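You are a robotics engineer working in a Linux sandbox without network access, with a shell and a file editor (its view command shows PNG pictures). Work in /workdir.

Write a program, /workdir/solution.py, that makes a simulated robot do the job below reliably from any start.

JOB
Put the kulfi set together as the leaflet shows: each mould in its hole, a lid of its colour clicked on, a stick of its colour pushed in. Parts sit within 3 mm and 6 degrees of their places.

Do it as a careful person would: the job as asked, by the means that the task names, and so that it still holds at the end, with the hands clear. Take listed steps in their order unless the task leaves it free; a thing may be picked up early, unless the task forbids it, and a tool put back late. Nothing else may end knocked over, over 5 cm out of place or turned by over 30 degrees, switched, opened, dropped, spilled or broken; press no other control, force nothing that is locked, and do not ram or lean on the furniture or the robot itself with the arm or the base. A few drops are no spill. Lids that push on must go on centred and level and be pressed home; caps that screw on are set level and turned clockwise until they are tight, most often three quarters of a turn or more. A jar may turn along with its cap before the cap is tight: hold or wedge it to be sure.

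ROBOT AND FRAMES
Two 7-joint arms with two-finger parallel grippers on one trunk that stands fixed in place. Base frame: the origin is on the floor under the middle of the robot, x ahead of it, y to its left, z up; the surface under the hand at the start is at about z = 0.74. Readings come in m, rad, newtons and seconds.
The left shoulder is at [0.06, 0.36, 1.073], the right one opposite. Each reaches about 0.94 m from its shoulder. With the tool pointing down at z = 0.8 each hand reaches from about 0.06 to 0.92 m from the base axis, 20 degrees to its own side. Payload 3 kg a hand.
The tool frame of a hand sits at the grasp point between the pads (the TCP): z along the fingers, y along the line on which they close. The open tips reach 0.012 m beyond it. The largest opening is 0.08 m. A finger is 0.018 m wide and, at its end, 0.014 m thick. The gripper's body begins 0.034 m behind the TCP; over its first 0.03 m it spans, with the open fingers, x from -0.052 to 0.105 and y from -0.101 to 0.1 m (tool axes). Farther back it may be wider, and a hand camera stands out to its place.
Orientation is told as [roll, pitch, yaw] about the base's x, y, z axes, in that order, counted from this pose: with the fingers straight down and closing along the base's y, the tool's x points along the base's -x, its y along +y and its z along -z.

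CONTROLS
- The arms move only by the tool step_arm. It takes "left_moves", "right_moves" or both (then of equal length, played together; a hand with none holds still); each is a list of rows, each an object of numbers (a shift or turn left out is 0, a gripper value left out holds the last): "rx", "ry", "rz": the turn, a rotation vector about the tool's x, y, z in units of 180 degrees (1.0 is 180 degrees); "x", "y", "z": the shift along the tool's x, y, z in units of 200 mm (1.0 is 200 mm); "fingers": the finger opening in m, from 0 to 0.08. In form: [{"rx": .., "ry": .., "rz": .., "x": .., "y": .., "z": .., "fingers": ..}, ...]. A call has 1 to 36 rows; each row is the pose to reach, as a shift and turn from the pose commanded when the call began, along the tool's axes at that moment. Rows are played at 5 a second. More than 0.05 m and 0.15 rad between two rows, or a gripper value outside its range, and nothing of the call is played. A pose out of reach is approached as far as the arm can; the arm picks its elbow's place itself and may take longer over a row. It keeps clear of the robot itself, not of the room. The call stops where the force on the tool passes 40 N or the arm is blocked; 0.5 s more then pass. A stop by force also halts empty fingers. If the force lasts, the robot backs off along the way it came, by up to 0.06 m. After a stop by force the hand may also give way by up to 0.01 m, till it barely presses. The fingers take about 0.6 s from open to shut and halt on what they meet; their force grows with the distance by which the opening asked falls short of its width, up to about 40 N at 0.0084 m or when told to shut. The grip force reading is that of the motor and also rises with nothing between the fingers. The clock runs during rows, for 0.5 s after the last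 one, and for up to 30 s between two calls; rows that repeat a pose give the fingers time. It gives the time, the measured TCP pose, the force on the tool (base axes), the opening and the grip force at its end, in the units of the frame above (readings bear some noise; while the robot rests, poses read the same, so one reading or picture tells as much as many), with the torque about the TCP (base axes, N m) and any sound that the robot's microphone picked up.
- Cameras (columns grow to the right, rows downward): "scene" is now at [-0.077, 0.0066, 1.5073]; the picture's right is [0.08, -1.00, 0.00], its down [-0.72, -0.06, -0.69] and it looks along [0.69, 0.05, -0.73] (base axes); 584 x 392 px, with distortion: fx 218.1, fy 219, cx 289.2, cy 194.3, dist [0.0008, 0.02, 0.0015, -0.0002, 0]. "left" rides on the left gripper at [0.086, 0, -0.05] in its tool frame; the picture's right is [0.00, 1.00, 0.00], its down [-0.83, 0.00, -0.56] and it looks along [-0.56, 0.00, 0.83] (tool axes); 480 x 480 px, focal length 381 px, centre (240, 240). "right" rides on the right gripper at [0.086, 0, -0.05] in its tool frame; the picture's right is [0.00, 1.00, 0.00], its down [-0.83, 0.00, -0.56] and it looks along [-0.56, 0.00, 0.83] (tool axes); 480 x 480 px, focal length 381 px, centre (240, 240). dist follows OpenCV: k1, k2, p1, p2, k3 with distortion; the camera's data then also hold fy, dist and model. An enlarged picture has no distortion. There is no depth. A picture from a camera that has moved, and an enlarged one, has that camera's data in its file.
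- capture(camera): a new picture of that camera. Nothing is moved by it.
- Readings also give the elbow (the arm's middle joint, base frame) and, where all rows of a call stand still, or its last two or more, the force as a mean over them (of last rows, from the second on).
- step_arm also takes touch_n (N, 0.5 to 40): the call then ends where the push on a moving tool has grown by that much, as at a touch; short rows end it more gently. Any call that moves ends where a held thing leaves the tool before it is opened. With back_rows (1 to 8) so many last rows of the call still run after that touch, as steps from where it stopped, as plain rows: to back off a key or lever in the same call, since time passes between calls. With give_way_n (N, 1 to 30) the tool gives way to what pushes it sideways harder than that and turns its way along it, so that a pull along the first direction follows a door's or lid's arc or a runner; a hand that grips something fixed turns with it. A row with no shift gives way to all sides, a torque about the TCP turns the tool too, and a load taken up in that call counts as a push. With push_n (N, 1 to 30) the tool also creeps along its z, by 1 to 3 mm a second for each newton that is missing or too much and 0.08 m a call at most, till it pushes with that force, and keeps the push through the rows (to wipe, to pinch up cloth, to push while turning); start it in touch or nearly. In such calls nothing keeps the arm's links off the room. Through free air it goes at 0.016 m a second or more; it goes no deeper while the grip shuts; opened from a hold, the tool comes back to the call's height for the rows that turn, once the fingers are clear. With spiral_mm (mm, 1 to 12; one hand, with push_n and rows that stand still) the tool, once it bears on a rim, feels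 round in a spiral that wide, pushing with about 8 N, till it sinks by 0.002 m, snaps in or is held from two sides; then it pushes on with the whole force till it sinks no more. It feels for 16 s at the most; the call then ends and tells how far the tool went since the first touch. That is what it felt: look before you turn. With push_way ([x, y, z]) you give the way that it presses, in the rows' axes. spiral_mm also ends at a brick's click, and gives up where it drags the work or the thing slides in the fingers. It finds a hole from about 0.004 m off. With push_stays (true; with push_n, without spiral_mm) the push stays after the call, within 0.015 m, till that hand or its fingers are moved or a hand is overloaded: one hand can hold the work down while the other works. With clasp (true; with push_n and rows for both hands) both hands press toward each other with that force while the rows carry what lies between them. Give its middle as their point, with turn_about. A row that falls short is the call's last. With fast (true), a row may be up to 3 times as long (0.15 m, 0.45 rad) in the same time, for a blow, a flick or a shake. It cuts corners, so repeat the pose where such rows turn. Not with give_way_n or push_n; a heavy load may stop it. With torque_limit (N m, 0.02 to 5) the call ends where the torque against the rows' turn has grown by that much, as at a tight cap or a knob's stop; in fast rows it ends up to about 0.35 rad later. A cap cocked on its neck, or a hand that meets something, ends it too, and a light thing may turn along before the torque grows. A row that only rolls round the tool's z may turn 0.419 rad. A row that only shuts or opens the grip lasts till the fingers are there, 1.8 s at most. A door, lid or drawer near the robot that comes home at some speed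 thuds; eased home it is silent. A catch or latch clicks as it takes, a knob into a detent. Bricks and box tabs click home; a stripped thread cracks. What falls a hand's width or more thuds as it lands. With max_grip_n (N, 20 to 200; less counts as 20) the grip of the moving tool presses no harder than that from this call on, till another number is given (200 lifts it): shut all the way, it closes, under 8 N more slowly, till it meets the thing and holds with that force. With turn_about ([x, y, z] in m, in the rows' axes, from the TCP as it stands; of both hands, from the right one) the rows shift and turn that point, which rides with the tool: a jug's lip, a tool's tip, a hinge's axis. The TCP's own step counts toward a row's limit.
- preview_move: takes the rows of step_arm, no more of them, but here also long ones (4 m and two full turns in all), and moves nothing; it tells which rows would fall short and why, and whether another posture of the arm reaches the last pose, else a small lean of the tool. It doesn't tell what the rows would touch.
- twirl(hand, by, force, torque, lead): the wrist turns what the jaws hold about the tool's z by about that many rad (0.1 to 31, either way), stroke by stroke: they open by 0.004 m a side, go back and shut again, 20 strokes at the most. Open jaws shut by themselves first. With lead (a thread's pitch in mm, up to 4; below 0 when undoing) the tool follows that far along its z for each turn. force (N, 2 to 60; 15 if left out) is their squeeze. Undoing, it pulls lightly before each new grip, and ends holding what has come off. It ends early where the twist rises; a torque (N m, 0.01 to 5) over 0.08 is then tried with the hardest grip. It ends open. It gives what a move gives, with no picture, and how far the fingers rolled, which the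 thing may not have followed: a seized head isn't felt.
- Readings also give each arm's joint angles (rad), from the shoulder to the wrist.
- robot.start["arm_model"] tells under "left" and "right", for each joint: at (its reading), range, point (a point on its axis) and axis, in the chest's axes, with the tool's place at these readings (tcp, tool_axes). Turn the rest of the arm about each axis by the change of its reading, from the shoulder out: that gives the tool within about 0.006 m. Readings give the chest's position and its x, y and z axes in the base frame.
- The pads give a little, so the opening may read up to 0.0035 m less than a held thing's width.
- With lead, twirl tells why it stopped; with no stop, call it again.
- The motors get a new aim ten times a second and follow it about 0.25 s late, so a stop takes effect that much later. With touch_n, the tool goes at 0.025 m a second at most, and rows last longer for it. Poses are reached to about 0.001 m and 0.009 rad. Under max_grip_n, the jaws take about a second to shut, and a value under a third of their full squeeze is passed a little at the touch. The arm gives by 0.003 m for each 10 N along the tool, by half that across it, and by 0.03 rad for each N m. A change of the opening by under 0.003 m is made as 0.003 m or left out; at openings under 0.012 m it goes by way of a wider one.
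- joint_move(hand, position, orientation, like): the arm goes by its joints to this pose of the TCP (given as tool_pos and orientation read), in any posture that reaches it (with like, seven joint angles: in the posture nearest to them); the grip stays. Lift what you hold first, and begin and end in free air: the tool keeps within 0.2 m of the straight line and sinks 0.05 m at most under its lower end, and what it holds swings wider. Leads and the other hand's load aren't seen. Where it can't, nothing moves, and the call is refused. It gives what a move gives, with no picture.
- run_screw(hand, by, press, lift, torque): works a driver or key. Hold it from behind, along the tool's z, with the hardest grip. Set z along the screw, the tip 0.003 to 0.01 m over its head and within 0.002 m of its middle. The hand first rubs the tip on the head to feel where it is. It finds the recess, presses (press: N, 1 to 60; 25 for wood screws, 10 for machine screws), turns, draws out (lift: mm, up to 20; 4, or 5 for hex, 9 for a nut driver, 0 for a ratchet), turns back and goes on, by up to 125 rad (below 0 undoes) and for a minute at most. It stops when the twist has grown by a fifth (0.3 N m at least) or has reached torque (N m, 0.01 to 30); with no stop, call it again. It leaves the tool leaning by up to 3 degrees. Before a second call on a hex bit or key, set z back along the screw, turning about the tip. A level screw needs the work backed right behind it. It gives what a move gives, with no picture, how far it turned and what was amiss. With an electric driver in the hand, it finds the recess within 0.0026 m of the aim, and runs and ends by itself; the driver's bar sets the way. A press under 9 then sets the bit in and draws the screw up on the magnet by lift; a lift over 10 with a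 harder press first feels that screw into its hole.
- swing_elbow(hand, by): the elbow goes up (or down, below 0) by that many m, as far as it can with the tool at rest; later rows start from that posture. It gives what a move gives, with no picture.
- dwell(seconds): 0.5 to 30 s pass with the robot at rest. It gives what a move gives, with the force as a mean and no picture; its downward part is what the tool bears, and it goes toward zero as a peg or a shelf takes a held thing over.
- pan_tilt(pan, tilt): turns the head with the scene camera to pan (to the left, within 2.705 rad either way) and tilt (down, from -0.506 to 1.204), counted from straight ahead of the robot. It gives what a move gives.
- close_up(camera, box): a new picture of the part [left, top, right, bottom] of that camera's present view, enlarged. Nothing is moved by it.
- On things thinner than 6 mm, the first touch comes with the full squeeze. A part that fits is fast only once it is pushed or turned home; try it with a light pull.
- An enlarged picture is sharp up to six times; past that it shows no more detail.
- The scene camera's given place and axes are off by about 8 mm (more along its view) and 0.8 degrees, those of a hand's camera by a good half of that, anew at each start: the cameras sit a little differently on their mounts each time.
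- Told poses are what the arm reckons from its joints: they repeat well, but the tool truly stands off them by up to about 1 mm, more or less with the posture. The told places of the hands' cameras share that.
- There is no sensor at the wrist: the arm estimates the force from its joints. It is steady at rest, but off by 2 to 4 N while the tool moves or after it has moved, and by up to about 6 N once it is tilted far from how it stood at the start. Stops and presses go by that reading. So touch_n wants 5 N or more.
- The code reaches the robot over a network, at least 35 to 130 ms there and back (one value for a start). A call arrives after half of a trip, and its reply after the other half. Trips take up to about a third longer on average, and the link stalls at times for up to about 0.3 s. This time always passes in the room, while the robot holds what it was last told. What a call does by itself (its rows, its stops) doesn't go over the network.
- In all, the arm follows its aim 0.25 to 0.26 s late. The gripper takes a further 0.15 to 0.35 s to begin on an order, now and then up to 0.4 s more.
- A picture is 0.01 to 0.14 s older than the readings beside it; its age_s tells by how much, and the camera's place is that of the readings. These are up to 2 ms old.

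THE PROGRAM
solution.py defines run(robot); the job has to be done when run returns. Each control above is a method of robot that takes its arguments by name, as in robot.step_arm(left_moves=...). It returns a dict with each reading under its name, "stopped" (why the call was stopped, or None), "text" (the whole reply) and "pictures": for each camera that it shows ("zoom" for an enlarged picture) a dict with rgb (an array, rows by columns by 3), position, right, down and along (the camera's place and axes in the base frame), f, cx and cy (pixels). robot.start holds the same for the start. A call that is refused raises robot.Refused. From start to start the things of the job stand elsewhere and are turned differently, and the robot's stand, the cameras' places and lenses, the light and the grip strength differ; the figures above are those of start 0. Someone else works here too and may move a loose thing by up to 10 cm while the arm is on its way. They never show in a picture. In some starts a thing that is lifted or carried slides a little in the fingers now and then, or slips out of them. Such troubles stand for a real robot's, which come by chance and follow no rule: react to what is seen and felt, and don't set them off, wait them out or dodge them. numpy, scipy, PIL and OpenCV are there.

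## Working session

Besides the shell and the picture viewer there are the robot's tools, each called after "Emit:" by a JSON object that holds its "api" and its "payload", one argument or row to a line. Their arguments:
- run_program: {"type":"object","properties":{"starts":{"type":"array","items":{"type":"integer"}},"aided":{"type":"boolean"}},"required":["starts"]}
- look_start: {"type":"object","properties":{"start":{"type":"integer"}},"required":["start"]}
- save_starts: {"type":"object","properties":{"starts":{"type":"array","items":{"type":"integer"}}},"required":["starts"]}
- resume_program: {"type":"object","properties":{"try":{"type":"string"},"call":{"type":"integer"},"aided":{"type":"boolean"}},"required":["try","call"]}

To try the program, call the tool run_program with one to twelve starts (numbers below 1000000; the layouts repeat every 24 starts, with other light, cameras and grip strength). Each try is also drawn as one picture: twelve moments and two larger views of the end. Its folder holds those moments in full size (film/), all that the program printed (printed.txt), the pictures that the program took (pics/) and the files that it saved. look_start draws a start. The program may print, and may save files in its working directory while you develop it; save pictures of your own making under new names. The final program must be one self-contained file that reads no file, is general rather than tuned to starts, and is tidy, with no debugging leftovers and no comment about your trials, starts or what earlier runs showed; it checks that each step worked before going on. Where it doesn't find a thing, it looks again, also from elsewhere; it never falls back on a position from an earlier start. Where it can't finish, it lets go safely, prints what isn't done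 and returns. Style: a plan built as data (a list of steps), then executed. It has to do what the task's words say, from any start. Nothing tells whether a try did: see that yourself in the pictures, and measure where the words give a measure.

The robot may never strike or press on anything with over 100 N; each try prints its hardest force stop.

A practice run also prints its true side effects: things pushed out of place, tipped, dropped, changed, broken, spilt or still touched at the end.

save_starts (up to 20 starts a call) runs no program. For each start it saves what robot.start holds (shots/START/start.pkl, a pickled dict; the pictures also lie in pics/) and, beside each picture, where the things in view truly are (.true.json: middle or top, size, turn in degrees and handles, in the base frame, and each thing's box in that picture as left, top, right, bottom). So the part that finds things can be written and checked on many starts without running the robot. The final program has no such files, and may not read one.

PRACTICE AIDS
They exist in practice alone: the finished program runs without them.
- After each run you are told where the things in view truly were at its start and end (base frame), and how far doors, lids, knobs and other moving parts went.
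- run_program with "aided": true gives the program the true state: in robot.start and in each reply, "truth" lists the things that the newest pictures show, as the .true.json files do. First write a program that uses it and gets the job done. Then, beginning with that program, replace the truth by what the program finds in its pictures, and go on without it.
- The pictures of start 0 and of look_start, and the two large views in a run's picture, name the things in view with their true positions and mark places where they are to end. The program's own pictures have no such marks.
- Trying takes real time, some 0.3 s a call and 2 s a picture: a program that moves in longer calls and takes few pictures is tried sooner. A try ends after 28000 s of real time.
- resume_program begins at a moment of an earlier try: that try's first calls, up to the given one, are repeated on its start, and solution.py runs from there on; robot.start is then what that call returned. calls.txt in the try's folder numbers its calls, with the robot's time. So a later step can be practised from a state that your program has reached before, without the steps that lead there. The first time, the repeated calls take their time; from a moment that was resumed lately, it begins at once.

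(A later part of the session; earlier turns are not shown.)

```bash
cd /workdir; cat src/e_job.py
```

```text
# ---------------------------------------------------------------- looking at the table

# Views of the whole table, for the left hand: the camera's x and y, the yaw and the tilt (degrees).
SURVEY = [(0.46, 0.00, 0, -14), (0.62, 0.06, 0, -2), (0.62, 0.15, 10, -14), (0.62, 0.34, 0, -14),
          (0.50, 0.50, -10, -14), (0.44, 0.26, 0, -14)]
# Views round a point: yaw and tilt (degrees), how far to miss it (ahead, left), the tool's height.
ROUND_VIEWS = [(-70, 0, -0.03, 0, 0.15), (-30, -20, 0, 0.04, 0.16), (0, 12, -0.05, -0.03, 0.15),
               (35, -20, 0.02, -0.03, 0.19), (70, 0, 0, 0.03, 0.14), (0, 0, -0.06, 0, 0.21)]
IN_SEAT = [0.0007, 0.0007, 0.004, 0.02, 0.02, 0]
KINDS = list(SHAPES)


class Bench:
    """What is known of the table, and the ways to find it out."""

    def __init__(self, robot):
        self.robot = robot
        self.hands = [Hand(robot, "left"), Hand(robot, "right")]
        self.stand = self.rack = self.leaflet = None
        self.colours = []               # of the holes, in the order of HOLES
        self.parts = {}                 # those in sight that no hand holds, by kind and colour
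        self.home = set()
        self.spots = np.zeros((0, 3))   # places on the table where a part may be put down
        self.busy = self.hands[0]       # the hand that was last sent somewhere
        self.surveys = 0
        self.surveyed = False           # nothing has been touched since the last survey

    def things(self, but=None):
        things = [self.stand, self.rack, self.leaflet, *self.parts.values()]
        return [thing for thing in things if thing and thing.key != but]

    def loose(self, *kinds):
        return [part for key, part in self.parts.items() if key not in self.home and part.kind in kinds]

    def round_seat(self, key):
        """The things that a hand has to keep clear of when it fits the part."""
        return [thing for thing in self.things(but=key) if thing.colour != key[1] or thing.key not in self.home]

    def holder(self):
        return next((hand for hand in self.hands if hand.load), None)

    def seat(self, key):
        kind, colour = key
        foot = self.stand.to_base(np.r_[HOLES[self.colours.index(colour)], SEATED_FOOT[kind]])
        return Thing(kind, colour, foot, sunk=0.0 if kind == "lid" else ENTRY[kind])

    def stands_in_seat(self, key):
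        """Whether the part has entered its seat, so that it only wants pressing."""
        if key not in self.parts or key in self.home or self.parts[key].lean > FALLEN:
            return False
        off = self.parts[key].foot - self.seat(key).foot
        return length(off[:2]) < 0.005 and off[2] < ENTRY[key[0]] / 2

    def count_home(self, key):
        self.home.add(key)
        self.parts[key] = self.seat(key)

    def set_stand(self, stand):
        self.stand = replace(stand, foot=np.r_[stand.foot[:2], TABLE], axes=turn(UP * stand.yaw))
        self.parts.update({key: self.seat(key) for key in self.home})

    def face_stand(self):
        """The empty stand is alike both ways round: the leaflet's top row is to go to its far side."""
        if not self.home and self.stand.axes[0, 1] < 0:
            self.set_stand(replace(self.stand, axes=turn(UP * np.pi) @ self.stand.axes))

    def park(self, hand):
        """Takes a hand out of the way; with a load it stays over the table."""
        rest = np.array([0.36, 0.55 * hand.sign, 1.12])
        if hand.load:
            rest = self.spots[length(self.spots - [0.6, 0.48 * hand.sign, TABLE]).argmin()] + 0.26 * UP
        if length(hand.pose.at - rest) > 0.02:
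            hand.travel(Pose(rest, DOWN), self.things())
            if hand.winding > 0.4:
                hand.unwind()

    def travel(self, hand, goal, fingers=None):
        self.park(self.hands[hand is self.hands[0]])
        if hand.winding > 1.4:
            self.park(hand)
        self.busy = hand
        hand.travel(goal, self.things(), fingers)

    def look(self, hand):
        return hand.look(self.things())

    def survey(self):
        """Pictures of the whole table, each time from somewhat else."""
        ahead, lift = [(0.0, 0), (0.04, 6), (-0.04, -8)][self.surveys % 3]
        self.surveys += 1
        views = []
        for hand in sorted(self.hands, key=lambda hand: -hand.pose.at[0]):
            for x, y, yaw, tilt in SURVEY:
                axes = tool_axes(np.radians(yaw) * hand.sign, np.radians(tilt + lift))
                camera = np.array([x + ahead, 0.02 + y * hand.sign, 1.21])
                self.travel(hand, hand.in_reach(Pose(camera - axes @ CAMERA_AT, axes)), None if hand.load else 0.08)
                views.append(hand.look([]))
        return views

    def look_round(self, point, hand=None):
        """Close pictures of a point from several sides."""
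        hand = hand or min(self.hands, key=lambda hand: length(point - hand.shoulder) + 0.15 * bool(hand.load))
        views = []
        for yaw, tilt, ahead, left, height in ROUND_VIEWS:
            yaw = np.clip(np.radians(yaw), *(hand.easy_yaw(point) + np.radians([-120, 120])))
            axes = tool_axes(yaw, np.radians(tilt))
            sight, camera = axes @ CAMERA_AXES[:, 2], axes @ CAMERA_AT
            at = point + turn(UP * yaw) @ [ahead, left, 0] - camera
            at += sight * (TABLE + height - at[2]) / sight[2]
            for back in (0.0, 0.04, 0.08, 0.14):
                pose = hand.over(Pose(at - back * unit(at - hand.shoulder), axes), floor_over(self.things()))
                if min(hand.spare_reach(pose.at, axes), hand.room(pose.at, axes, self.things())) > 0.013:
                    self.travel(hand, pose, None if hand.load else 0.08)
                    views.append(self.look(hand))
                    break
        return views

    def learn_table(self):
        """Calibrates the hand cameras on what they see, reads the leaflet and finds the set."""
        far = self.survey()
        stand = find_stand(far)
        maps = paint_maps(far, [stand])
        parts = [find_upright(key, far, maps) for key in itertools.product(KINDS[:2], COLOURS)]
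        parts = [part for part in parts if part]
        if not parts:
            raise Trouble("no parts are in sight")
        close = []
        for hand in self.hands[::-1]:
            nearest = min(parts, key=lambda part: length(part.foot - [0.62, 0.27 * hand.sign, TABLE]))
            close.append(self.look_round(nearest.middle, hand))
        views = far + close[0] + close[1]
        things = fit([stand] + parts, views, resting, (0.012, 0.008, 0.005, 0.003, 0.0015, 0.001), mounts=True)
        for own in close:
            seen = fit(things, own, resting, (0.003, 0.0015, 0.001, 0.001), mounts=True)
            if sum(thing.support > 0.7 for thing in seen) < 2:
                raise Trouble("the cameras could not be calibrated")

        readings = [reading for reading in map(read_leaflet, views) if reading]
        if not readings or any(colours != readings[0][0] for colours, _ in readings):
            raise Trouble("the leaflet could not be read")
        self.colours, self.leaflet = readings[0]
        self.set_stand(things[0])
        self.parts = {}
        self.find_all(far, KINDS)
        self.spots = find_spots(far, self.things())

    def find_all(self, views, from_afar=("mould", "stick")):
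        """Makes sure of everything that is known, and looks for the rest.

        A lid that may have fallen wants a close look: from afar it is alike either way up.
        """
        self.rack = find_rack(views)
        self.find_stand_again(views)
        for view in views:
            view.scene = [self.stand, self.rack]
        for part in fit(self.loose(*KINDS), views, resting) if self.loose(*KINDS) else []:
            self.parts[part.key] = part
            if part.support < SURE:
                del self.parts[part.key]
        if self.home:
            self.inspect_stand()
        maps = paint_maps(views, self.things())
        for key in self.missing():
            part = key[0] in from_afar and find_upright(key, views, maps)
            if part and part.support > (SURE if key[0] == "stick" else 0.65):
                self.parts[key] = part
        for key in self.missing():
            self.search(key, views)
        self.surveyed = True

    def missing(self):
        held = [hand.load.key for hand in self.hands if hand.load]
        return [key for key in itertools.product(KINDS, COLOURS) if key not in self.parts and key not in held]

    def find_stand_again(self, views):
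        """Of its old place and the likeliest new one, either way round, the one that it and its parts bear out."""
        found = find_stand(views)
        options = []
        for stand in (self.stand, found, replace(found, axes=turn(UP * np.pi) @ found.axes)):
            self.set_stand(stand)
            for view in views:
                view.scene = [self.stand] + [self.seat(key) for key in self.home]
            self.set_stand(fit([self.stand], views, resting, (0.003, 0.0015, 0.001))[0])
            seated = [support(self.seat(key), views, 0.003) for key in self.home]
            options.append((self.stand.support + sum(seated), self.stand))
        evidence, stand = max(options, key=lambda option: option[0])
        self.set_stand(stand)
        self.face_stand()
        if evidence < SURE:
            raise Moved("the stand was not found")

    def inspect_stand(self):
        """Looks at each stack from its top down: which parts are home, and which stand loosely in their seats."""
        views = self.look_round(self.stand.at(0.09))
        self.find_stand_again(views)
        for key in itertools.product(KINDS[::-1], COLOURS):
            seat, lid = self.seat(key), self.parts.get(("lid", key[1]))
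            covered = length(lid.foot - seat.at(0.08)) < 0.06 if lid else ("lid", key[1]) in self.missing()
            if (key[0] == "mould" and key in self.home and covered) or key not in self.home.union(self.missing()):
                continue
            for view in views:
                view.scene = [self.stand] + [self.seat(other) for other in self.home]
            guesses = [replace(seat, foot=seat.foot + UP * rise) for rise in (0.0, 0.005, 0.010)]
            part = max(fit(guesses, views, IN_SEAT, (0.003, 0.0015, 0.001)), key=lambda guess: snugness(guess, views))
            rise = part.foot[2] - seat.foot[2]
            if part.support < SURE or rise > 0.004:
                self.home.discard(key)
                self.parts.pop(key, None)
            if part.support > 0.7 and rise < ENTRY[key[0]] / 2 and key not in self.home:
                self.parts[key] = part

    def search(self, key, views):
        """Looks closely at each unexplained spot of the part's colour."""
        best = None
        for point in find_paint(key[1], views, paint_maps(views, self.things())):
            close = self.look_round(point)
            part = find_fallen(key, point, close, paint_maps(close, self.things()))
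            if part and part.support > (best.support if best else 0.7):
                best = part
            if best and best.support > 0.88:
                break
        if best:
            self.parts[key] = best

    def sight(self, hand, thing, needed=True):
        """The thing as a new picture shows it.  Unless it is needed, it may be hidden."""
        view = self.look(hand)
        if not needed and view.shows(np.vstack(pieces(thing)), thing.key).mean() < 0.4:
            return thing
        seen = fit([thing], [view], close_by)[0]
        if seen.support < SURE:
            raise Moved(f"the {thing.name} is not where it was")
        view.scene = self.things(but=thing.key) + [seen]
        if needed and not self.surveyed and stray_paint(view, seen.middle):
            raise Moved(f"something has come near the {thing.name}")
        return seen

    def measure_seat(self, key, view):
        """Where the part has to go: a mould by the stand, the others by the part that takes them."""
        seat = self.seat(key)
        below = self.stand if key[0] == "mould" else self.seat((KINDS[KINDS.index(key[0]) - 1], key[1]))
        seen = fit([below], [view], close_by)[0]
        if seen.support < SURE:
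            raise Moved(f"the {below.name} is not where it was")
        if not self.surveyed and stray_paint(view, seat.middle):
            raise Moved(f"something has come near the seat of the {seat.name}")
        if key[0] == "mould":
            self.set_stand(seen)
        return replace(seat, foot=seen.to_base((seat.foot - below.foot) @ below.axes))


# ---------------------------------------------------------------- handling

GRIP_FORCE = {"mould": 28, "lid": 200, "stick": 200}           # N; 200 is the full squeeze
GIRTH = {"mould": 0.96, "lid": 1.0, "stick": 1.0}              # the thin moulds give in that grip
PRESS_FORCE = {"mould": 10, "lid": 26, "stick": 14}
LOOK_HEIGHT = {"mould": 0.107, "lid": 0.075, "stick": 0.107}   # of a held part over its seat
EASY = 1.0                                                     # the most that an easy grasp costs
# The leans at which a part may be let go on the table; what lies upside down is first laid on its side.
RESTS = {"mould": np.radians([0, 92.5]), "lid": np.radians([0, 20, 92.5]), "stick": [np.pi / 2]}
# Where a part is tried in turn: off its measured seat, along the hand's heading and across it.
TRIES = 0.001 * np.array([(0, 0), (0, 0), (-1, 0), (1, 0), (0, 1), (0, -1), (-2, 0), (2, 0)])


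class Job(Bench):
    """The ways to take parts and to fit them."""

    def backed(self, hand, pose, height):
        """The pose drawn back along the fingers, to where the camera sees its place from above the things."""
        height = max(height, hand.over(pose, floor_over(self.things())).at[2] - pose.at[2])
        return hand.in_reach(pose.shifted(pose.axes[:, 2] * height / pose.axes[2, 2]))

    def rise(self, hand):
        hand.go([hand.over(hand.pose, floor_over(self.things()))], step=0.025)

    def pick(self, grasp):
        hand, pose, part = grasp.hand, grasp.pose, self.parts[grasp.load.key]
        self.travel(hand, self.backed(hand, pose, 0.09), grasp.opening())
        for stage, height in enumerate((max(heights(part)[1] + 0.028, pose.at[2]), pose.at[2], None)):
            seen = self.sight(hand, part, needed=stage == 0)
            between = (pose.at - part.foot) @ part.axis
            pose = pose.shifted((seen.at(between) - part.at(between)) * [1, 1, 0])
            part = self.parts[part.key] = seen
            if height:
                hand.lower(pose.at_height(height))
        if length((pose.at - hand.pose.at)[:2]) > 0.001:
            hand.lower(pose.at_height(hand.pose.at[2]))
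        self.surveyed = False
        hand.fingers(0.0 if grasp.margin > 0 else 2 * SPREAD, GRIP_FORCE[part.kind])
        if not -0.005 < (hand.gap - grasp.width) * np.sign(grasp.margin) < 0.002:
            hand.fingers(grasp.opening())
            raise Moved(f"the fingers did not close on the {part.name}")
< truncated lines 293-300 >
...eplace(hand.held, girth=1.0), None
        self.parts[part.key] = part
        hand.fingers(hand.grasp.opening(NARROW))
        self.rise(hand)

    def put_down(self, transfer):
        """Sets the load down on the table."""
        hand, goal = transfer.grasp.hand, transfer.goal
        self.travel(hand, self.backed(hand, hand.placing(goal, transfer.axes), 0.09))
        view = self.look(hand)
        hand.measure_load(view)
        if not self.surveyed and stray_paint(view, goal.middle):
            raise Moved(f"something lies where the {goal.name} was to go")
        pose = hand.placing(goal, transfer.axes)
        hand.lower(pose.shifted(0.008 * UP))
        hand.follow([pose.shifted(-0.006 * UP)], step=0.0012, touch_n=TOUCH)
        self.surveyed = False
        self.release(hand)
        self.parts[goal.key] = self.sight(hand, settled(goal))

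    def let_go(self, hand):
        """Leaves the load, however it is held, on the freest spot of the table, to be found anew."""
        room = clearance(self.spots, self.things(), 0.14) - 0.1 * length(self.spots - self.stand.foot)
        room -= length((self.spots - hand.shoulder)[:, :2]) > 0.75
        pose = Pose(self.spots[room.argmax()], DOWN)
        self.travel(hand, hand.over(pose, floor_over(self.things())))
        hand.follow([hand.over(pose, TABLE - 0.01)], step=0.01, touch_n=TOUCH)
        key = hand.load.key
        self.release(hand)
        raise Moved(f"the {self.parts.pop(key).name} had to be left in the open")

    def insert(self, transfer):
        """Lines the load up with its seat, lowers it in, presses it home and looks at it."""
        hand, key = transfer.grasp.hand, transfer.goal.key
        kind = key[0]
        yaw = turn(UP * bearing(transfer.axes[:, 1]))
        for ahead, across in TRIES:
            look = self.backed(hand, hand.placing(self.seat(key), transfer.axes), LOOK_HEIGHT[kind])
            if kind == "stick":   # so that it does not show against its own lid
                look = hand.in_reach(look.shifted(0.035 * yaw[:, 0] * np.sign(yaw[:, 0] @ (hand.shoulder - look.at))))
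            self.travel(hand, look)
            view = self.look(hand)
            hand.measure_load(view)
            seat = self.measure_seat(key, view)
            pose = hand.placing(seat, transfer.axes).shifted(yaw @ [across, ahead, 0])
            if angle_between(pose.axes[:, 2], transfer.axes[:, 2]) > 0.1:
                return   # it has turned in the fingers, so the way has to be planned anew
            hover = pose.shifted(UP * (ENTRY[kind] + 0.008))
            hand.go([pose.at_height(hand.pose.at[2])], step=0.02)
            if hand.follow([hover], touch_n=TOUCH):
                continue
            view = self.look(hand)
            if kind == "lid" and support(view.held, [view]) < SURE:
                continue   # it has slid on the way down
            if hand.follow([hover, hover, pose.shifted(-0.016 * UP)], step=0.01, touch_n=TOUCH):
                if hand.held.foot[2] - seat.foot[2] < ENTRY[kind] / 2:
                    break
        else:
            raise Trouble(f"the {seat.name} does not go in")
        self.surveyed = False
        clicked = self.press(hand, PRESS_FORCE[kind])
        self.release(hand)
        if self.height_over_seat(hand, seat) < 0.0025 and (clicked or kind != "lid"):
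            self.count_home(key)

    def height_over_seat(self, hand, part):
        """Looks at a part that has been pressed."""
        part = self.parts[part.key] = fit([part], [self.look(hand)], IN_SEAT)[0]
        if part.support < SURE:
            raise Moved(f"the {part.name} does not show in its seat")
        return part.foot[2] - self.seat(part.key).foot[2]

    @staticmethod
    def press(hand, force):
        """Presses straight down; tells whether a click has been heard."""
        heard = hand.heard
        hand.follow([hand.pose.shifted(-0.03 * UP)], step=0.0015, touch_n=force)
        return "snap" in heard + hand.heard

    def press_from_above(self, part):
        """Presses a part home with the shut fingertips."""
        best = cheapest(touches(self.hands, part, part.at(HEIGHT[part.kind]), TILTS[::2], self.things(but=part.key)))
        if not best:
            raise Trouble(f"no hand can press the {part.name}")
        hand = best.hand
        self.travel(hand, self.backed(hand, best.pose, 0.06), 0.0)
        seen = self.sight(hand, part)
        hand.lower(best.pose.shifted(seen.foot - part.foot + 0.006 * UP))
        self.press(hand, PRESS_FORCE[part.kind] + 6)
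        self.rise(hand)
        hand.fingers(0.08)
        if self.height_over_seat(hand, replace(seen, foot=np.r_[seen.foot[:2], self.seat(part.key).foot[2]])) < 0.004:
            self.count_home(part.key)

    def drag(self, drag):
        """Sets the shut fingertips on a lid and slides it along; it has to be found anew."""
        hand, pose, lid = drag.touch.hand, drag.touch.pose, self.parts[drag.touch.load.key]
        self.travel(hand, self.backed(hand, pose, 0.09), 0.08)
        pose = pose.shifted((self.sight(hand, lid).middle - lid.middle) * [1, 1, 0])
        hand.fingers(0.0)
        hand.lower(pose.at_height(heights(lid)[1] + 0.025))
        self.surveyed = False
        del self.parts[lid.key]
        if hand.follow([pose.shifted(-0.02 * UP)], step=0.002, touch_n=TOUCH):
            pressed = hand.pose.shifted(-0.0025 * UP)
            hand.follow([pressed] * 3 + [pressed.shifted(drag.shift)], step=0.005, touch_n=3 * TOUCH)
        self.rise(hand)
        raise Moved(f"the {lid.name} had to be pushed")

    def shove(self, drag):
        """Pushes the stand along with the open fingers; it has to be found anew."""
        hand, pose = drag.touch.hand, drag.touch.pose
        self.travel(hand, self.backed(hand, pose, 0.06), 0.08)
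        hand.lower(pose)
        self.surveyed = False
        hand.follow([pose.shifted(drag.shift)], step=0.005, touch_n=2 * TOUCH)
        back = hand.pose.shifted(-RUN_UP * unit(drag.shift))
        self.set_stand(back.to_base(drag.touch.load))
        hand.go([back], step=0.005)
        self.rise(hand)
        raise Moved("the stand had to be pushed aside")

    # ------------------------------------------------------------ choosing the way

    def grasps(self, key, things, ways=grasps):
        hand = self.holder()
        if hand:
            return [replace(hand.grasp, cost=0.0, pose=hand.pose, load=hand.load)]
        if key not in self.parts:
            raise Moved(f"the {key[1]} {key[0]} is not in sight")
        snug = [replace(thing, girth=0.88) if thing.key in self.home else thing for thing in things]
        for near in (things, snug):   # if need be, the seated parts give way a little
            found = [grasp for hand in self.hands for grasp in ways(hand, self.parts[key], near)]
            if found:
                break
        return found

    def detour(self, key, future=()):
        """The easiest transfer to a free spot of the table from where the part can go on."""
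        things = self.things(but=key)
        options = self.grasps(key, things)
        if not options:
            return None
        later = things + list(future)
        room = clearance(self.spots, later, 0.14)
        spans = np.array([length((self.spots - hand.shoulder)[:, :2]) for hand in self.hands])
        found = []
        for lean in RESTS[key[0]]:
            if any(found) or (key in self.parts and lean > max(RESTS[key[0]][0], self.parts[key].lean - 0.3)):
                break
            for hand, span in zip(self.hands, spans):
                own = [grasp for grasp in options if grasp.hand is hand]
                merit = room - 0.3 * (spans.max(0) - 0.76).clip(0) - 0.3 * (span - 0.7).clip(0)
                merit[(span > 0.77) | (room < RADIUS[key[0]] + 0.025)] = -np.inf
                for _ in range(4 if own else 0):
                    spot = self.spots[merit.argmax()]
                    there = np.isfinite(merit.max()) and best_transfer(own, leaning(key, spot, lean), things)
                    if there:
                        again = [grasp for other in self.hands for grasp in grasps(other, settled(there.goal), later)]
                        then = (leaning(key, spot, RESTS[key[0]][-2]) if lean > np.pi / 2 else
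                                leaning(key, spot, 0) if future else self.seat(key))
                        onward = best_transfer(again, then, self.round_seat(key))
                        found.append(onward and replace(there, cost=there.cost + onward.cost + 1))
                    merit[length(self.spots - spot) < 0.07] = -np.inf
        return cheapest(found)

    def move_aside(self, key, future=()):
        for _ in range(2):
            transfer = self.detour(key, future)
            if not transfer:
                self.bring_out(key)
                raise Trouble(f"found no way to move the {key[1]} {key[0]} aside")
            if self.holder():
                return self.put_down(transfer)
            self.pick(transfer.grasp)

    def make_way(self, parts, gone, coming):
        """Moves aside those of the parts that are far harder to take once things have gone and come."""
        for part in parts:
            now = self.things(but=part.key)
            then = [thing for thing in now if thing.key not in gone]
            then += [thing for thing in coming if thing.key != part.key]
            easiest = [min((grasp.cost for grasp in self.grasps(part.key, things)), default=np.inf)
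                       for things in (now, then)]
            if easiest[1] > max(EASY, easiest[0] + 0.5) and self.detour(part.key, coming):
                self.move_aside(part.key, coming)
            elif np.isinf(easiest[1]):
                self.bring_out(part.key)

    def free_hands(self, but=None):
        """Puts down what is held; the part `but` is kept if it shows in the fingers and gives little trouble."""
        hand = self.holder()
        if not hand:
            return
        self.park(hand)
        try:
            hand.measure_load(self.look(hand))
        except Trouble:
            self.let_go(hand)
        if hand.mishaps > 3:
            self.let_go(hand)
        if hand.load.key != but:
            transfer = self.detour(hand.load.key)
            self.put_down(transfer) if transfer else self.let_go(hand)

    def bring_out(self, key):
        """Gets a lid or a fallen part, for which there is no planned way, out into the open if it can."""
        part, things = self.parts.get(key) or self.holder().held, self.things(but=key)
        if part.kind != "lid" and part.lean < FALLEN:
            return
        grasp = cheapest(self.grasps(key, things))
        if not grasp and part.kind == "lid":
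            grasp = cheapest(self.grasps(key, things, rough_grasps))
        if grasp:
            if not self.holder():
                self.pick(grasp)
            self.let_go(grasp.hand)
        seated = [self.parts[other] for other in self.home]
        if seated and clearance(part.middle * [1, 1, 0], [self.stand]) > 0:
            others = [thing for thing in things if thing is not self.stand and thing.key not in self.home]
            shove = best_shove(self.hands, self.stand, seated, part, others, self.spots)
            if shove:
                self.shove(shove)
        drag = part.kind == "lid" and best_drag(self.hands, part, things)
        if drag:
            self.drag(drag)

    # ------------------------------------------------------------ the steps

    def draw_stand_near(self):
        """Brings the stand to where both hands reach its holes, if they do not already."""
        self.free_hands()
        fixtures = [self.rack, self.leaflet] + self.loose("stick")
        for _ in range(len(self.parts)):
            shift, twist, blocking = plan_stand(self.stand, self.hands, fixtures, self.loose("mould", "lid"))
            way = [replace(self.stand, foot=foot, axes=turn(UP * yaw))
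                   for foot, yaw in zip(*stand_way(self.stand, shift, twist))][2::2]
            if not blocking:
                break
            self.move_aside(blocking[0].key, way)
        if length(shift) + abs(twist) < 1e-6:
            return
        self.make_way(self.loose("mould", "lid"), [], way)
        hand, poses = plan_stand_grasp(self.stand, shift, twist, self.hands, self.things(but=self.stand.key))
        held = poses[0].to_tool(self.stand)
        self.travel(hand, self.backed(hand, poses[0], 0.10), STAND_OPENING)
        stand = self.stand
        for height in (0.03, 0.0):
            stand = self.sight(hand, stand)
            axes = stand.axes @ held.axes.T
            hand.lower(Pose(stand.foot - axes @ held.foot, axes).at_height(poses[0].at[2] + height))
        self.surveyed = False
        hand.fingers(0.0)
        if not 0.029 < hand.gap < 0.040:
            hand.fingers(STAND_OPENING)
            raise Moved("the fingers did not close on the stand")
        try:
            hand.go([pose.shifted(0.004 * UP) for pose in [hand.pose] + poses[1:]], step=0.015)
            hand.follow([hand.pose.shifted(-0.012 * UP)], step=0.0015, touch_n=TOUCH)
        finally:
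            self.set_stand(hand.pose.to_base(held))
            hand.fingers(STAND_OPENING)
        hand.go([hand.pose.shifted(0.1 * UP)], step=0.025)
        self.set_stand(self.sight(hand, self.stand))
        self.face_stand()

    def clear_stand(self):
        """Moves away the parts that the filled stand would keep the hands from."""
        self.free_hands()
        moulds, lids = ([self.seat((kind, colour)) for colour in self.colours] for kind in KINDS[:2])
        self.make_way(self.loose("lid"), [mould.key for mould in moulds], moulds + lids)
        self.make_way(self.loose("mould"), [], moulds)

    def assemble(self, kind, colour):
        key = kind, colour
        self.free_hands(but=key)
        for _ in range(12):
            if self.stands_in_seat(key):
                self.press_from_above(self.parts[key])
            if key in self.home:
                return
            direct = best_transfer(self.grasps(key, self.things(but=key)), self.seat(key), self.round_seat(key))
            transfer = direct if direct and direct.cost < 2.0 else cheapest([direct, self.detour(key)])
            if not transfer:
                self.bring_out(key)
                break
            if not self.holder():
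                self.pick(transfer.grasp)
            elif transfer is direct:
                self.insert(transfer)
            else:
                self.put_down(transfer)
        raise Trouble(f"found no way to bring the {colour} {kind} to its seat")

    def check_set(self):
        """Looks the finished set over from all round."""
        count = len(self.home)
        self.inspect_stand()
        if len(self.home) < count:
            raise Moved("a part is no longer in its seat")

    def withdraw(self):
        self.free_hands()
        for hand in self.hands:
            self.park(hand)
```

```bash
cd /workdir; cat src/f_run.py; cat src/d_planner.py; sed -n 288,304p src/e_job.py; cat dev/tail.py
```

```text
# ---------------------------------------------------------------- the plan

ATTEMPTS = 10   # at each step


@dataclass
class Step:
    text: str
    action: callable
    part: tuple = ()      # the kind and colour of the part that it fits
    row: int = 0          # of the stand; the leaflet has a picture for each row and kind
    needed: bool = True   # else the job goes on if it fails
    done: bool = False
    failures: int = 0

    def is_done(self, job):
        return self.part in job.home if self.part else self.done or (self.failures >= ATTEMPTS and not self.needed)


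def make_plan(colours):
    """The leaflet's steps: moulds, lids, sticks; of each the far row, then the near one, from the right."""
    rows = colours[2::-1], colours[:2:-1]
    return [Step("draw the stand into reach", Job.draw_stand_near, needed=False),
            Step("clear the room round the stand", Job.clear_stand, needed=False),
            *[Step(f"fit the {colour} {kind}", Job.assemble, (kind, colour), row)
              for kind in KINDS for row in (0, 1) for colour in rows[row]],
            Step("check the finished set", Job.check_set)]


def next_step(job, remaining):
    """The first open step.  A part that gives trouble waits for the rest of its row, in the end for all its kind."""
    first, held = remaining[0], [hand.load.key for hand in job.hands if hand.load]
    alike = [step for step in remaining if step is first or (first.part and step.part[:1] == first.part[:1])]
    return min((step for step in alike if step.failures < ATTEMPTS), default=None,
               key=lambda step: (step.part not in held, step.failures // 6, step.row, step.failures // 3))


def carry_out(job, plan):
    """Does the steps, and does again what has come undone; gives those that stay open."""
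    look_again = False
    while True:
        remaining = [step for step in plan if not step.is_done(job)]
        step = remaining and next_step(job, remaining)
        if not step:
            return remaining
        try:
            if look_again:
                job.find_all(job.survey())
                look_again = False
            else:
                step.action(job, *step.part)
                step.done = True
        except (Trouble, job.robot.Refused, np.linalg.LinAlgError, cv2.error) as trouble:
            print(f"{step.text}: {trouble}")
            step.failures += 1
            job.busy.setbacks.append(job.busy.pose)
            job.busy.mishaps += 1
            look_again = job.spots.size > 0 and (isinstance(trouble, Moved) or step.failures > 1)


def run(robot):
    job = Job(robot)
    remaining = carry_out(job, [Step("find the set and read the leaflet", Job.learn_table)])
    remaining = remaining or carry_out(job, make_plan(job.colours))
    remaining += carry_out(job, [Step("let go and take the hands away", Job.withdraw)])
    print("Not done: " + "; ".join(step.text for step in remaining) if remaining else "The kulfi set is put together.")
# ---------------------------------------------------------------- planning grasps

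WIDE, NARROW = 0.007, 0.004                  # margins between an open finger and the part
STAND_OPENING = 0.055                        # puts a finger in each of two holes
RUN_UP = 0.012                               # from the fingertips to the stand before they push it
SPREAD = 0.011                               # the opening at which the fingers fill a lid's hollow
NO_GRASP = 8.0                               # more than any grasp costs
TILTS = np.radians(np.arange(-60, 61, 2.5))
YAWS = np.radians(np.arange(0, 360, 10))


def awkwardness(hand, at, yaws, tilts, opening, things):
    """A cost for each pose of the hand: infinite out of reach or in collision, near 0 at ease."""
    axes = tool_axes(yaws, tilts)
    at = np.broadcast_to(at, axes.shape[:-1])
    reach = hand.spare_reach(at, axes)
    roll = np.abs(wrap(yaws - hand.easy_yaw(at)))
    possible = (reach > 0.003) & (roll < ROLL_RANGE - 0.3)
    room = np.zeros(reach.shape)
    if possible.any():
        tips = at[possible, None] + finger_cloud(opening) @ np.swapaxes(axes[possible], 1, 2)
        room[possible] = np.minimum(hand.room(at[possible], axes[possible], things), clearance(tips, things).min(1))
    cost = (2 * (1 - room / 0.014).clip(0) ** 2 + 2 * (1 - reach / 0.035).clip(0) ** 2
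            + 2 * tilts ** 2 + 0.02 * roll ** 2)
    for pose in hand.setbacks:
        unlike = np.sum((axes - pose.axes) ** 2, (-2, -1))
        cost = cost + 0.5 * np.exp(-unlike / 0.3) * (length(at - pose.at) < 0.16)
    return np.where(possible & (room > 0.002), cost, np.inf)


@dataclass
class Grasp:
    hand: Hand
    cost: float
    pose: Pose
    width: float
    load: Thing
    margin: float = WIDE   # below 0, the fingers spread inside the part

    def opening(self, margin=WIDE):
        return self.width + 2 * min(margin, self.margin)


@dataclass
class Transfer:
    """A grasp, and the tool's axes when it has brought the part to the goal."""
    grasp: Grasp
    cost: float
    goal: Thing
    axes: np.ndarray


def grips(part):
    """Where fingers take a part: (point, width, how far beyond the TCP, what the tips stay above, cost)."""
    ground = heights(part)[0]
    tops = TABLE + np.array([0, HEIGHT["rack"] + 0.001, HEIGHT["stand"] + 0.001])
    ground = next((top for top in tops if abs(top - ground) < 0.005), ground)
    if part.kind == "stick":
        places = [(0.076, 0.0)] if part.level else [(0.076, 0.0), (0.084, 0.5), (0.067, 0.5)]
        return [(part.at(height), 0.013, 0.0, ground, cost) for height, cost in places]
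    if part.kind == "mould":
        return [(part.at(0.072), 0.042, 0.0, ground, 0.0) if part.lean < 2.3 else
                (part.at(0.018), 0.031, 0.0, ground, 0.0)]
    if part.lean > FALLEN:
        return [(part.at(0.0055), 0.050, 0.007, ground, 0.0)]
    return [(part.at(0.0085), 0.050, 0.0, ground, 0.0), (part.at(0.015), 0.016, 0.0, ground + 0.010, 1.2)]


def grasps(hand, part, things):
    """For every tilt of the hand, its easiest grasps of the part."""
    tilts = TILTS[::2] if part.lean < FALLEN else TILTS
    if part.level:
        choices = [YAWS]
    else:   # the fingers close across the part's axis
        choices = bearing(part.axis) + np.array([[0], [np.pi]])
    found = []
    for (point, width, depth, ground, extra), yaws in itertools.product(grips(part), choices):
        axes = tool_axes(yaws, tilts[:, None])
        at = point - depth * axes[..., 2]
        lowest = ground + 0.0018 + 0.012 * np.cos(tilts) + 0.009 * np.abs(np.sin(tilts))
        at[..., 2] = np.maximum(at[..., 2], lowest[:, None])
        for margin, risk in ((WIDE, 0.0), (NARROW, 1.5)):
            costs = awkwardness(hand, at, yaws, tilts[:, None], width + 2 * margin, things) + extra + risk
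            for row, column in enumerate(costs.argmin(1)):
                if np.isfinite(costs[row, column]):
                    pose = Pose(at[row, column], axes[row, column])
                    found.append(Grasp(hand, costs[row, column], pose, width, pose.to_tool(part), margin))
            if costs.min() < 1.5:
                break
    return found


def taking_cost(hands, part, things):
    return min((grasp.cost for hand in hands for grasp in grasps(hand, part, things)), default=NO_GRASP)


def touches(hands, part, tips, tilts, things):
    """For every hand and tilt, the easiest pose that has the shut fingertips at the point `tips`."""
    found = []
    for hand, tilt in itertools.product(hands, tilts):
        axes = tool_axes(YAWS, tilt)
        at = tips - axes @ [0.009 * np.sign(round(tilt, 2)), 0, 0.012]
        costs = awkwardness(hand, at, YAWS, tilt, 0.0, things)
        if np.isfinite(costs.min()):
            pose = Pose(at[costs.argmin()], axes[costs.argmin()])
            found.append(Grasp(hand, costs.min(), pose, 0.0, pose.to_tool(part), 0.0))
    return found


def rough_grasps(hand, lid, things):
    """Those that only get a lid out of a tight place: from within if it is upturned, by its faces if it is on edge."""
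    if lid.lean > np.pi - 0.25:
        inside = touches([hand], lid, lid.at(0.006), [0.0], things)
        return [replace(touch, width=SPREAD, margin=-SPREAD / 2) for touch in inside]
    found = []
    edge = lid.at(LID_PLATE / 2) + RADIUS["lid"] * unit(UP - lid.axis * lid.axis[2] + 1e-9)
    yaws = bearing(lid.axis) + np.array([1, -1]) * np.pi / 2
    for depth, yaw in itertools.product((0.012, 0.008, 0.005, 0.003), yaws) if np.sin(lid.lean) > 0.7 else []:
        pose = Pose(edge + UP * (0.012 - depth), tool_axes(yaw))
        cost = awkwardness(hand, pose.at, np.array([yaw]), 0.0, LID_PLATE + 2 * WIDE, things)[0] - 300 * depth
        found += [Grasp(hand, cost, pose, LID_PLATE + 0.002, pose.to_tool(lid))] if np.isfinite(cost) else []
    return found


@dataclass
class Drag:
    """A touch on a lid or on the stand, and the shift by which it slides that over the table."""
    touch: Grasp
    cost: float
    shift: np.ndarray


def best_drag(hands, lid, things):
    """The easiest drag to where the lid can be taken, or at least has more room."""
    top = lid.at(HEIGHT["lid"]) if lid.lean < 0.5 else np.r_[lid.middle[:2], heights(lid)[0] + LID_PLATE]
    walls = [thing for thing in things if heights(thing)[1] > top[2]]
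    starts = [replace(touch, cost=touch.cost + 60 * length(aside))   # on the boss or, worse, beside it
              for aside in np.vstack([circle(0.004, 0, 4), circle(0.015, -0.004, 6)])
              for touch in touches(hands, lid, top + aside, TILTS[::2], things)]
    starts = sorted(starts, key=lambda touch: touch.cost)[:20]
    found = []
    for yaw, far in itertools.product(YAWS[::2], (0.02, 0.04, 0.07, 0.12)) if starts else []:
        way = np.linspace(0, far, 7)[:, None] * heading(yaw)
        room = clearance(top + way, walls, 0.08)
        if (room[1:] >= np.minimum(room[:-1] + far / 12, RADIUS["lid"] - 0.002)).all() and room[-1] > RADIUS["lid"]:
            costs = [awkwardness(touch.hand, touch.pose.at + way, np.full(7, touch.pose.angles()[0]),
                                 touch.pose.angles()[1], 0.0, things).max(initial=touch.cost) for touch in starts]
            if np.isfinite(min(costs)):
                taking = taking_cost(hands, leaning(lid.key, top + way[-1], 0), things)
                found.append(Drag(starts[np.argmin(costs)], min(costs) + taking + 3 * far - 20 * room[-1], way[-1]))
    return cheapest(found)


def best_transfer(options, goal, things):
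    """The easiest way to the goal, of which the place and the lean count, with one of the grasps."""
    best = None
    for grasp in sorted(options, key=lambda option: option.cost):
        if best and best.cost < grasp.cost:
            break
        upright = np.arctan2(-grasp.load.axis[0], -grasp.load.axis[2])
        tilt = upright - np.sign(upright) * goal.lean
        if abs(tilt) <= TILTS.max() + 0.1:
            axes = tool_axes(YAWS, tilt)
            at = goal.middle - axes @ grasp.load.middle
            costs = grasp.cost + awkwardness(grasp.hand, at, YAWS, tilt, grasp.opening(NARROW), things)
            k = costs.argmin()
            if costs[k] < (best.cost if best else np.inf):
                axis = heading(YAWS[k]) * np.sign(upright) * np.sin(goal.lean) + UP * np.cos(goal.lean)
                best = Transfer(grasp, costs[k], goal.posed(goal.middle, axis), axes[k])
    return best


def cheapest(options):
    return min(filter(None, options), key=lambda option: option.cost, default=None)


def stand_rim(foot, yaw):
    """Points round the foot of the stand, for any number of its places."""
    corners = np.array([(1, 1, 0), (-1, 1, 0), (-1, -1, 0), (1, -1, 0)]) * [*STAND_HALF, 0]
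    edge = np.linspace(corners, np.roll(corners, 1, axis=0), 12, endpoint=False).reshape(-1, 3)
    return foot[..., None, :] + edge @ np.swapaxes(tool_axes(yaw) @ DOWN, -1, -2)


def stand_way(stand, shift, twist):
    """The stand's places on its way: the feet and the yaws."""
    shares = np.linspace(0, 1, 9)
    return stand.foot + shares[:, None] * shift, stand.yaw + shares * twist


def way_is_free(stand, shift, twist, things):
    room = clearance(stand_rim(*stand_way(stand, shift, twist)), things).min(1)
    return room[1:].min() >= min(0.012, room[0] - 0.001)


def plan_stand(stand, hands, fixtures, parts):
    """Where both hands reach all holes with ease: the shift, the twist and the parts in the way."""
    steps = np.arange(-12, 13) * 0.015
    moves = np.array([(x, y, 0, twist) for x in steps[steps < 0.05] for y in steps
                      for twist in np.radians(np.arange(-90, 91, 10))])
    holes = np.c_[HOLES, np.zeros(len(HOLES))] @ np.swapaxes(tool_axes(stand.yaw + moves[:, 3]) @ DOWN, 1, 2)
    holes += (stand.foot + moves[:, :3])[:, None]
    costs = 3 * length(moves[:, :3]) + 0.15 * np.abs(moves[:, 3]) + 0.3 * (length(moves) > 1e-6)
    for hand in hands:
        costs += np.mean(((length((holes - hand.shoulder)[..., :2]) - 0.77).clip(0) / 0.035) ** 2, axis=1)
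    rims = stand_rim(stand.foot + moves[:, :3], stand.yaw + moves[:, 3])
    front = min(thing.foot[0] for thing in fixtures + parts) - 0.02
    costs[(clearance(rims, fixtures).min(1) < 0.014) | (rims[..., 0].min(1) < front)] += 1e3
    still = length(moves).argmin()
    best = costs[still] % 1e3, np.zeros(3), 0.0, []
    for k in np.argsort(costs)[:1500]:
        if costs[k] >= best[0]:
            break
        if not way_is_free(stand, moves[k, :3], moves[k, 3], fixtures):
            continue
        feet, yaws = stand_way(stand, moves[k, :3], moves[k, 3])
        swept = [replace(stand, foot=foot, axes=turn(UP * yaw)) for foot, yaw in zip(feet[1:], yaws[1:])]
        room = clearance(np.array([part.middle for part in parts]) * [1, 1, 0], swept, 0.1)
        blocking = [part for part, free in zip(parts, room) if free < RADIUS[part.kind] + 0.012]
        if costs[k] + 0.5 * len(blocking) < best[0]:
            best = costs[k] + 0.5 * len(blocking), moves[k, :3], moves[k, 3], blocking
    return best[1:]


def plan_stand_grasp(stand, shift, twist, hands, things):
    """A hand and its poses that carry the stand along its way by a web between two holes."""
    feet, yaws = stand_way(stand, shift, twist)
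    options = []
    for hand, (a, b), sense, tilt in itertools.product(hands, itertools.combinations(HOLES, 2), (1, -1),
                                                       np.radians([0, 10, 20, -10, -20])):
        if length(a - b) < 0.08:
            web = np.r_[(a + b) / 2, HEIGHT["stand"]]
            at = feet + tool_axes(yaws) @ DOWN @ web
            tool_yaws = yaws + bearing(a - b) + sense * np.pi / 2
            rolls = wrap(tool_yaws - hand.easy_yaw(at))
            if np.abs(np.diff(rolls)).max() < 1:
                cost = awkwardness(hand, at, tool_yaws, np.array(tilt), STAND_OPENING, things).max()
                poses = [Pose(*pose) for pose in zip(at, tool_axes(tool_yaws, tilt))]
                options.append((cost + 8 * length(web[:2]), hand, poses))
    cost, hand, poses = min(options, key=lambda option: option[0])
    if not np.isfinite(cost):
        raise Trouble("no hand can take the stand")
    return hand, poses


def best_shove(hands, stand, seated, part, others, spots):
    """The easiest push of the filled stand, by both fingertips on one of its edges, that frees a part beside it."""
    found = []
    for side, far in itertools.product(range(4), (0.06, 0.10, 0.15, 0.20, 0.25)):
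        yaw = stand.yaw + side * np.pi / 2
        shift = far * heading(yaw)
        if length(spots - stand.foot - shift).min() > 0.02 or not way_is_free(stand, shift, 0.0, others):
            continue
        there = [replace(thing, foot=thing.foot + shift) for thing in [stand] + seated]
        span = min(length((there[0].foot - hand.shoulder)[:2]) for hand in hands)
        taking = taking_cost(hands, part, others + there)
        tips = stand.at(HEIGHT["stand"] - 0.007) - (STAND_HALF[side % 2] + RUN_UP) * heading(yaw)
        way = np.linspace(0, far + RUN_UP, 7)[:, None] * heading(yaw)
        for hand, sense, tilt in itertools.product(hands, (1, -1), np.radians([0, 10, 20, 30, 40])):
            yaws, tilt = np.full(7, yaw + (sense < 0) * np.pi), sense * tilt
            axes = tool_axes(yaws[0], tilt)
            pose = Pose(tips - axes @ [-sense * 0.0095, 0, 0.012], axes)
            cost = max(awkwardness(hand, pose.at, yaws[:1], tilt, 0.08, [stand] + seated).max(),
                       awkwardness(hand, pose.at + way, yaws, tilt, 0.08, others + [part]).max())
            if np.isfinite(cost) and taking < NO_GRASP and span < 0.78:
                touch = Grasp(hand, cost, pose, 0.08, pose.to_tool(stand), 0.0)
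                found.append(Drag(touch, cost + taking + 3 * far + 20 * max(0, span - 0.72), way[-1]))
    return cheapest(found)


        self.surveyed = False
        hand.fingers(0.0 if grasp.margin > 0 else 2 * SPREAD, GRIP_FORCE[part.kind])
        if not -0.005 < (hand.gap - grasp.width) * np.sign(grasp.margin) < 0.002:
            hand.fingers(grasp.opening())
            raise Moved(f"the fingers did not close on the {part.name}")
        load = hand.pose.to_tool(replace(self.parts.pop(part.key), sunk=0.0, girth=GIRTH[part.kind]))
        load.foot[1] -= load.at(between)[1]
        hand.load, hand.grasp, hand.mishaps = load, grasp, 0
        self.rise(hand)
        hand.measure_load(self.look(hand))

    def release(self, hand):
        part, hand.load = replace(hand.held, girth=1.0), None
        self.parts[part.key] = part
        hand.fingers(hand.grasp.opening(NARROW))
        self.rise(hand)



# ================= dev logging (not in the final program)
import pickle, time, sys
np.set_printoptions(precision=1, suppress=True, linewidth=200)
_T = {}; _S = dict(clock=0, pic=0, depth=0); _VIEWS = []
import builtins
_LINES = []
def _log(*a): _LINES.append(" ".join(map(str, (f"[{_S['clock']:.0f}s p{_S['pic']}]", *a))))
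def print(*a):
    _log('!!', *a)
    if a[0].startswith(('END', 'Not done')): builtins.print(_LINES[-1][:110])
def _true(thing):
    return _T.get("kulfi stand" if thing.kind == "stand" else thing.name)
def _err(thing):
    t = _true(thing)
    return "" if t is None else f"err{(thing.middle - t['centre']) * 1e3}"
class _Robot:
    def __init__(s, r): s.r = r; s.start = r.start; s.Refused = r.Refused
    def __getattr__(s, name):
        def call(**kw):
            o = getattr(s.r, name)(**kw)
            if 'clock' in o: _S['clock'] = o['clock']
            if name == 'capture':
                _S['pic'] += 1; _T.clear()
                for t in o.get('truth') or []: _T[t['name']] = t
            if name == 'step_arm':
                side = 'left' if 'left_moves' in kw else 'right'
                for l in o['text'].split('\n'):
                    if 'out of reach' in l: _log('   SHORT', l[:4], l[l.find('('):], o[side + '_joint angles'], o[side + '_tool_pos'], o[side + '_orientation'])
                if (o['stopped'] or o.get('heard')):
                    st = (o['stopped'] or '')
                    st = 'touch' if 'as much as was asked' in st else st
                    _log('   stop', st, kw.get('touch_n'), 'heard', o.get('heard'), 'z %.4f' % o[side + '_tool_pos'][2], 'F', o[side + '_contact_force'], 'gap', o[side + '_finger_gap'])
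            return o
        return call
def _wrap(cls, name, before=None, after=None):
    f = getattr(cls, name)
    def g(*a, **k):
        if before: before(*a, **k)
        r = f(*a, **k)
        if after: after(r, *a, **k)
        return r
    setattr(cls, name, g)
def _ang(axes):
    y, p, r = Rotation.from_matrix(axes @ DOWN).as_euler('ZYX', degrees=True); return f"yaw {y:.0f} tilt {-p:.0f}"
_wrap(Job, 'pick', before=lambda j, g: _log('PICK', g.load.name, g.hand.side, 'cost %.2f' % g.cost, 'w %.0f' % (g.width * 1e3), 'at', j.parts[g.load.key].foot * 1e3, 'lean %.0f' % np.degrees(j.parts[g.load.key].lean), _ang(g.pose.axes)))
_wrap(Hand, 'unwind', before=lambda h: _log('   unwind', h.side, h.joints))
def _fo(r, h, poses, **k):
    if len(poses) == 3 and k.get('touch_n'): _log('   servo hover', (_S['from'] - poses[0].at) * 1e3, 'end', (h.pose.at - poses[2].at)[:2] * 1e3)
_wrap(Hand, 'follow', before=lambda h, *a, **k: _S.update({'from': h.pose.at}), after=_fo)
_wrap(Job, 'insert', before=lambda j, t: _log(' INSERT cost %.2f' % t.cost, t.goal.foot * 1e3, _ang(t.axes)))
_wrap(Job, 'put_down', before=lambda j, t: _log(' PUT cost %.2f' % t.cost, t.goal.foot * 1e3, 'lean %.0f' % np.degrees(t.goal.lean), _ang(t.axes)))
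_wrap(Job, 'let_go', before=lambda j, h: print(' LET GO', h.load.name))
_wrap(Job, 'drag', before=lambda j, d: print(' DRAG', d.touch.load.name, d.touch.hand.side, 'cost %.1f' % d.cost, _ang(d.touch.pose.axes), j.parts[d.touch.load.key].middle * 1e3, 'by', d.shift * 1e3))
_wrap(Job, 'shove', before=lambda j, d: print(' SHOVE', d.touch.hand.side, 'cost %.1f' % d.cost, _ang(d.touch.pose.axes), 'by', d.shift * 1e3))
_wrap(Job, 'press_from_above', before=lambda j, p: print(' PRESS ABOVE', p.name, p.foot * 1e3))
_wrap(Bench, 'sight', after=lambda r, j, hand, thing, **k: _log('   sight', thing.name, 'sup %.2f' % r.support, 'shift', (r.foot - thing.foot) * 1e3, _err(r)))
def _ml(r, hand, view):
    d = (hand.load.foot - _S['load'].foot) * 1e3
    _log('   load sup %.2f' % hand.load.support, 'moved %.1f' % length(d), 'foot', hand.load.foot * 1e3, 'axis', np.degrees(hand.load.axis[:2]), _err(hand.held))
_wrap(Hand, 'measure_load', before=lambda hand, view: _S.update(load=hand.load), after=_ml)
_wrap(Bench, 'measure_seat', after=lambda r, j, key, view: _log('   seat off', (r.foot - j.seat(key).foot) * 1e3, _err(r)[:0]))
_wrap(Bench, 'find_all', before=lambda j, v, *a: _log('FIND ALL'), after=lambda r, j, v, *a: _log('   found; weak', [(t.name, round(float(t.support), 2)) for t in [j.stand, j.rack] + j.loose(*KINDS) if t.support < 0.7], 'missing', j.missing(), 'home', len(j.home)))
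def _se(r, j, key, v):
    p = j.parts.get(key); t = p and _true(p)
    print('SEARCH', key, p and ('sup %.2f lean %.0f' % (p.support, np.degrees(p.lean)), p.middle * 1e3, _err(p), t and t.get('tilt')))
_wrap(Bench, 'search', after=_se)
_fit = fit
def fit(things, views, slack, *a, **k):
    r = _fit(things, views, slack, *a, **k)
    if slack is IN_SEAT: _log('   seated sup %.2f' % r[0].support, (r[0].foot - things[0].foot) * 1e3, 'lean %.1f' % np.degrees(r[0].lean))
    return r
_plan_stand = plan_stand
def plan_stand(*a):
    r = _plan_stand(*a); _log('STAND', a[0].foot * 1e3, '%.0f' % np.degrees(a[0].yaw), 'shift', r[0] * 1e3, 'twist %.0f' % np.degrees(r[1]), [p.name for p in r[2]]); return r
_look = Hand.look
def _look2(hand, scene):
    v = _look(hand, scene); _VIEWS.append(dict(n=_S['pic'], side=hand.side, gap=hand.gap, mount=hand.mount.copy(), load=hand.load and vars(hand.load).copy(), truth=dict(_T), things=[vars(t).copy() for t in _S['job'].things()])); return v
Hand.look = _look2
_make_plan = make_plan
def make_plan(colours):
    j = _S['job']
    _log('LEARNT', colours, [(h.mount * 1e3).round(1).tolist() for h in j.hands]); _log('   sup', [round(float(t.support), 2) for t in j.things()])
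    pickle.dump([vars(t) for t in j.things()], open('things.pkl', 'wb'))
    return _make_plan(colours)
_wrap(Bench, '__init__', after=lambda r, j, robot: _S.update(job=j))
_run = run
def run(robot):
    t0 = time.process_time()
    try:
        _run(_Robot(robot))
    finally:
        pickle.dump(_VIEWS, open('views.pkl', 'wb')); print('END cpu %.0f' % (time.process_time() - t0), 'home', len(_S['job'].home))
        open('log.txt', 'w').write("\n".join(_LINES) + "\n")
```

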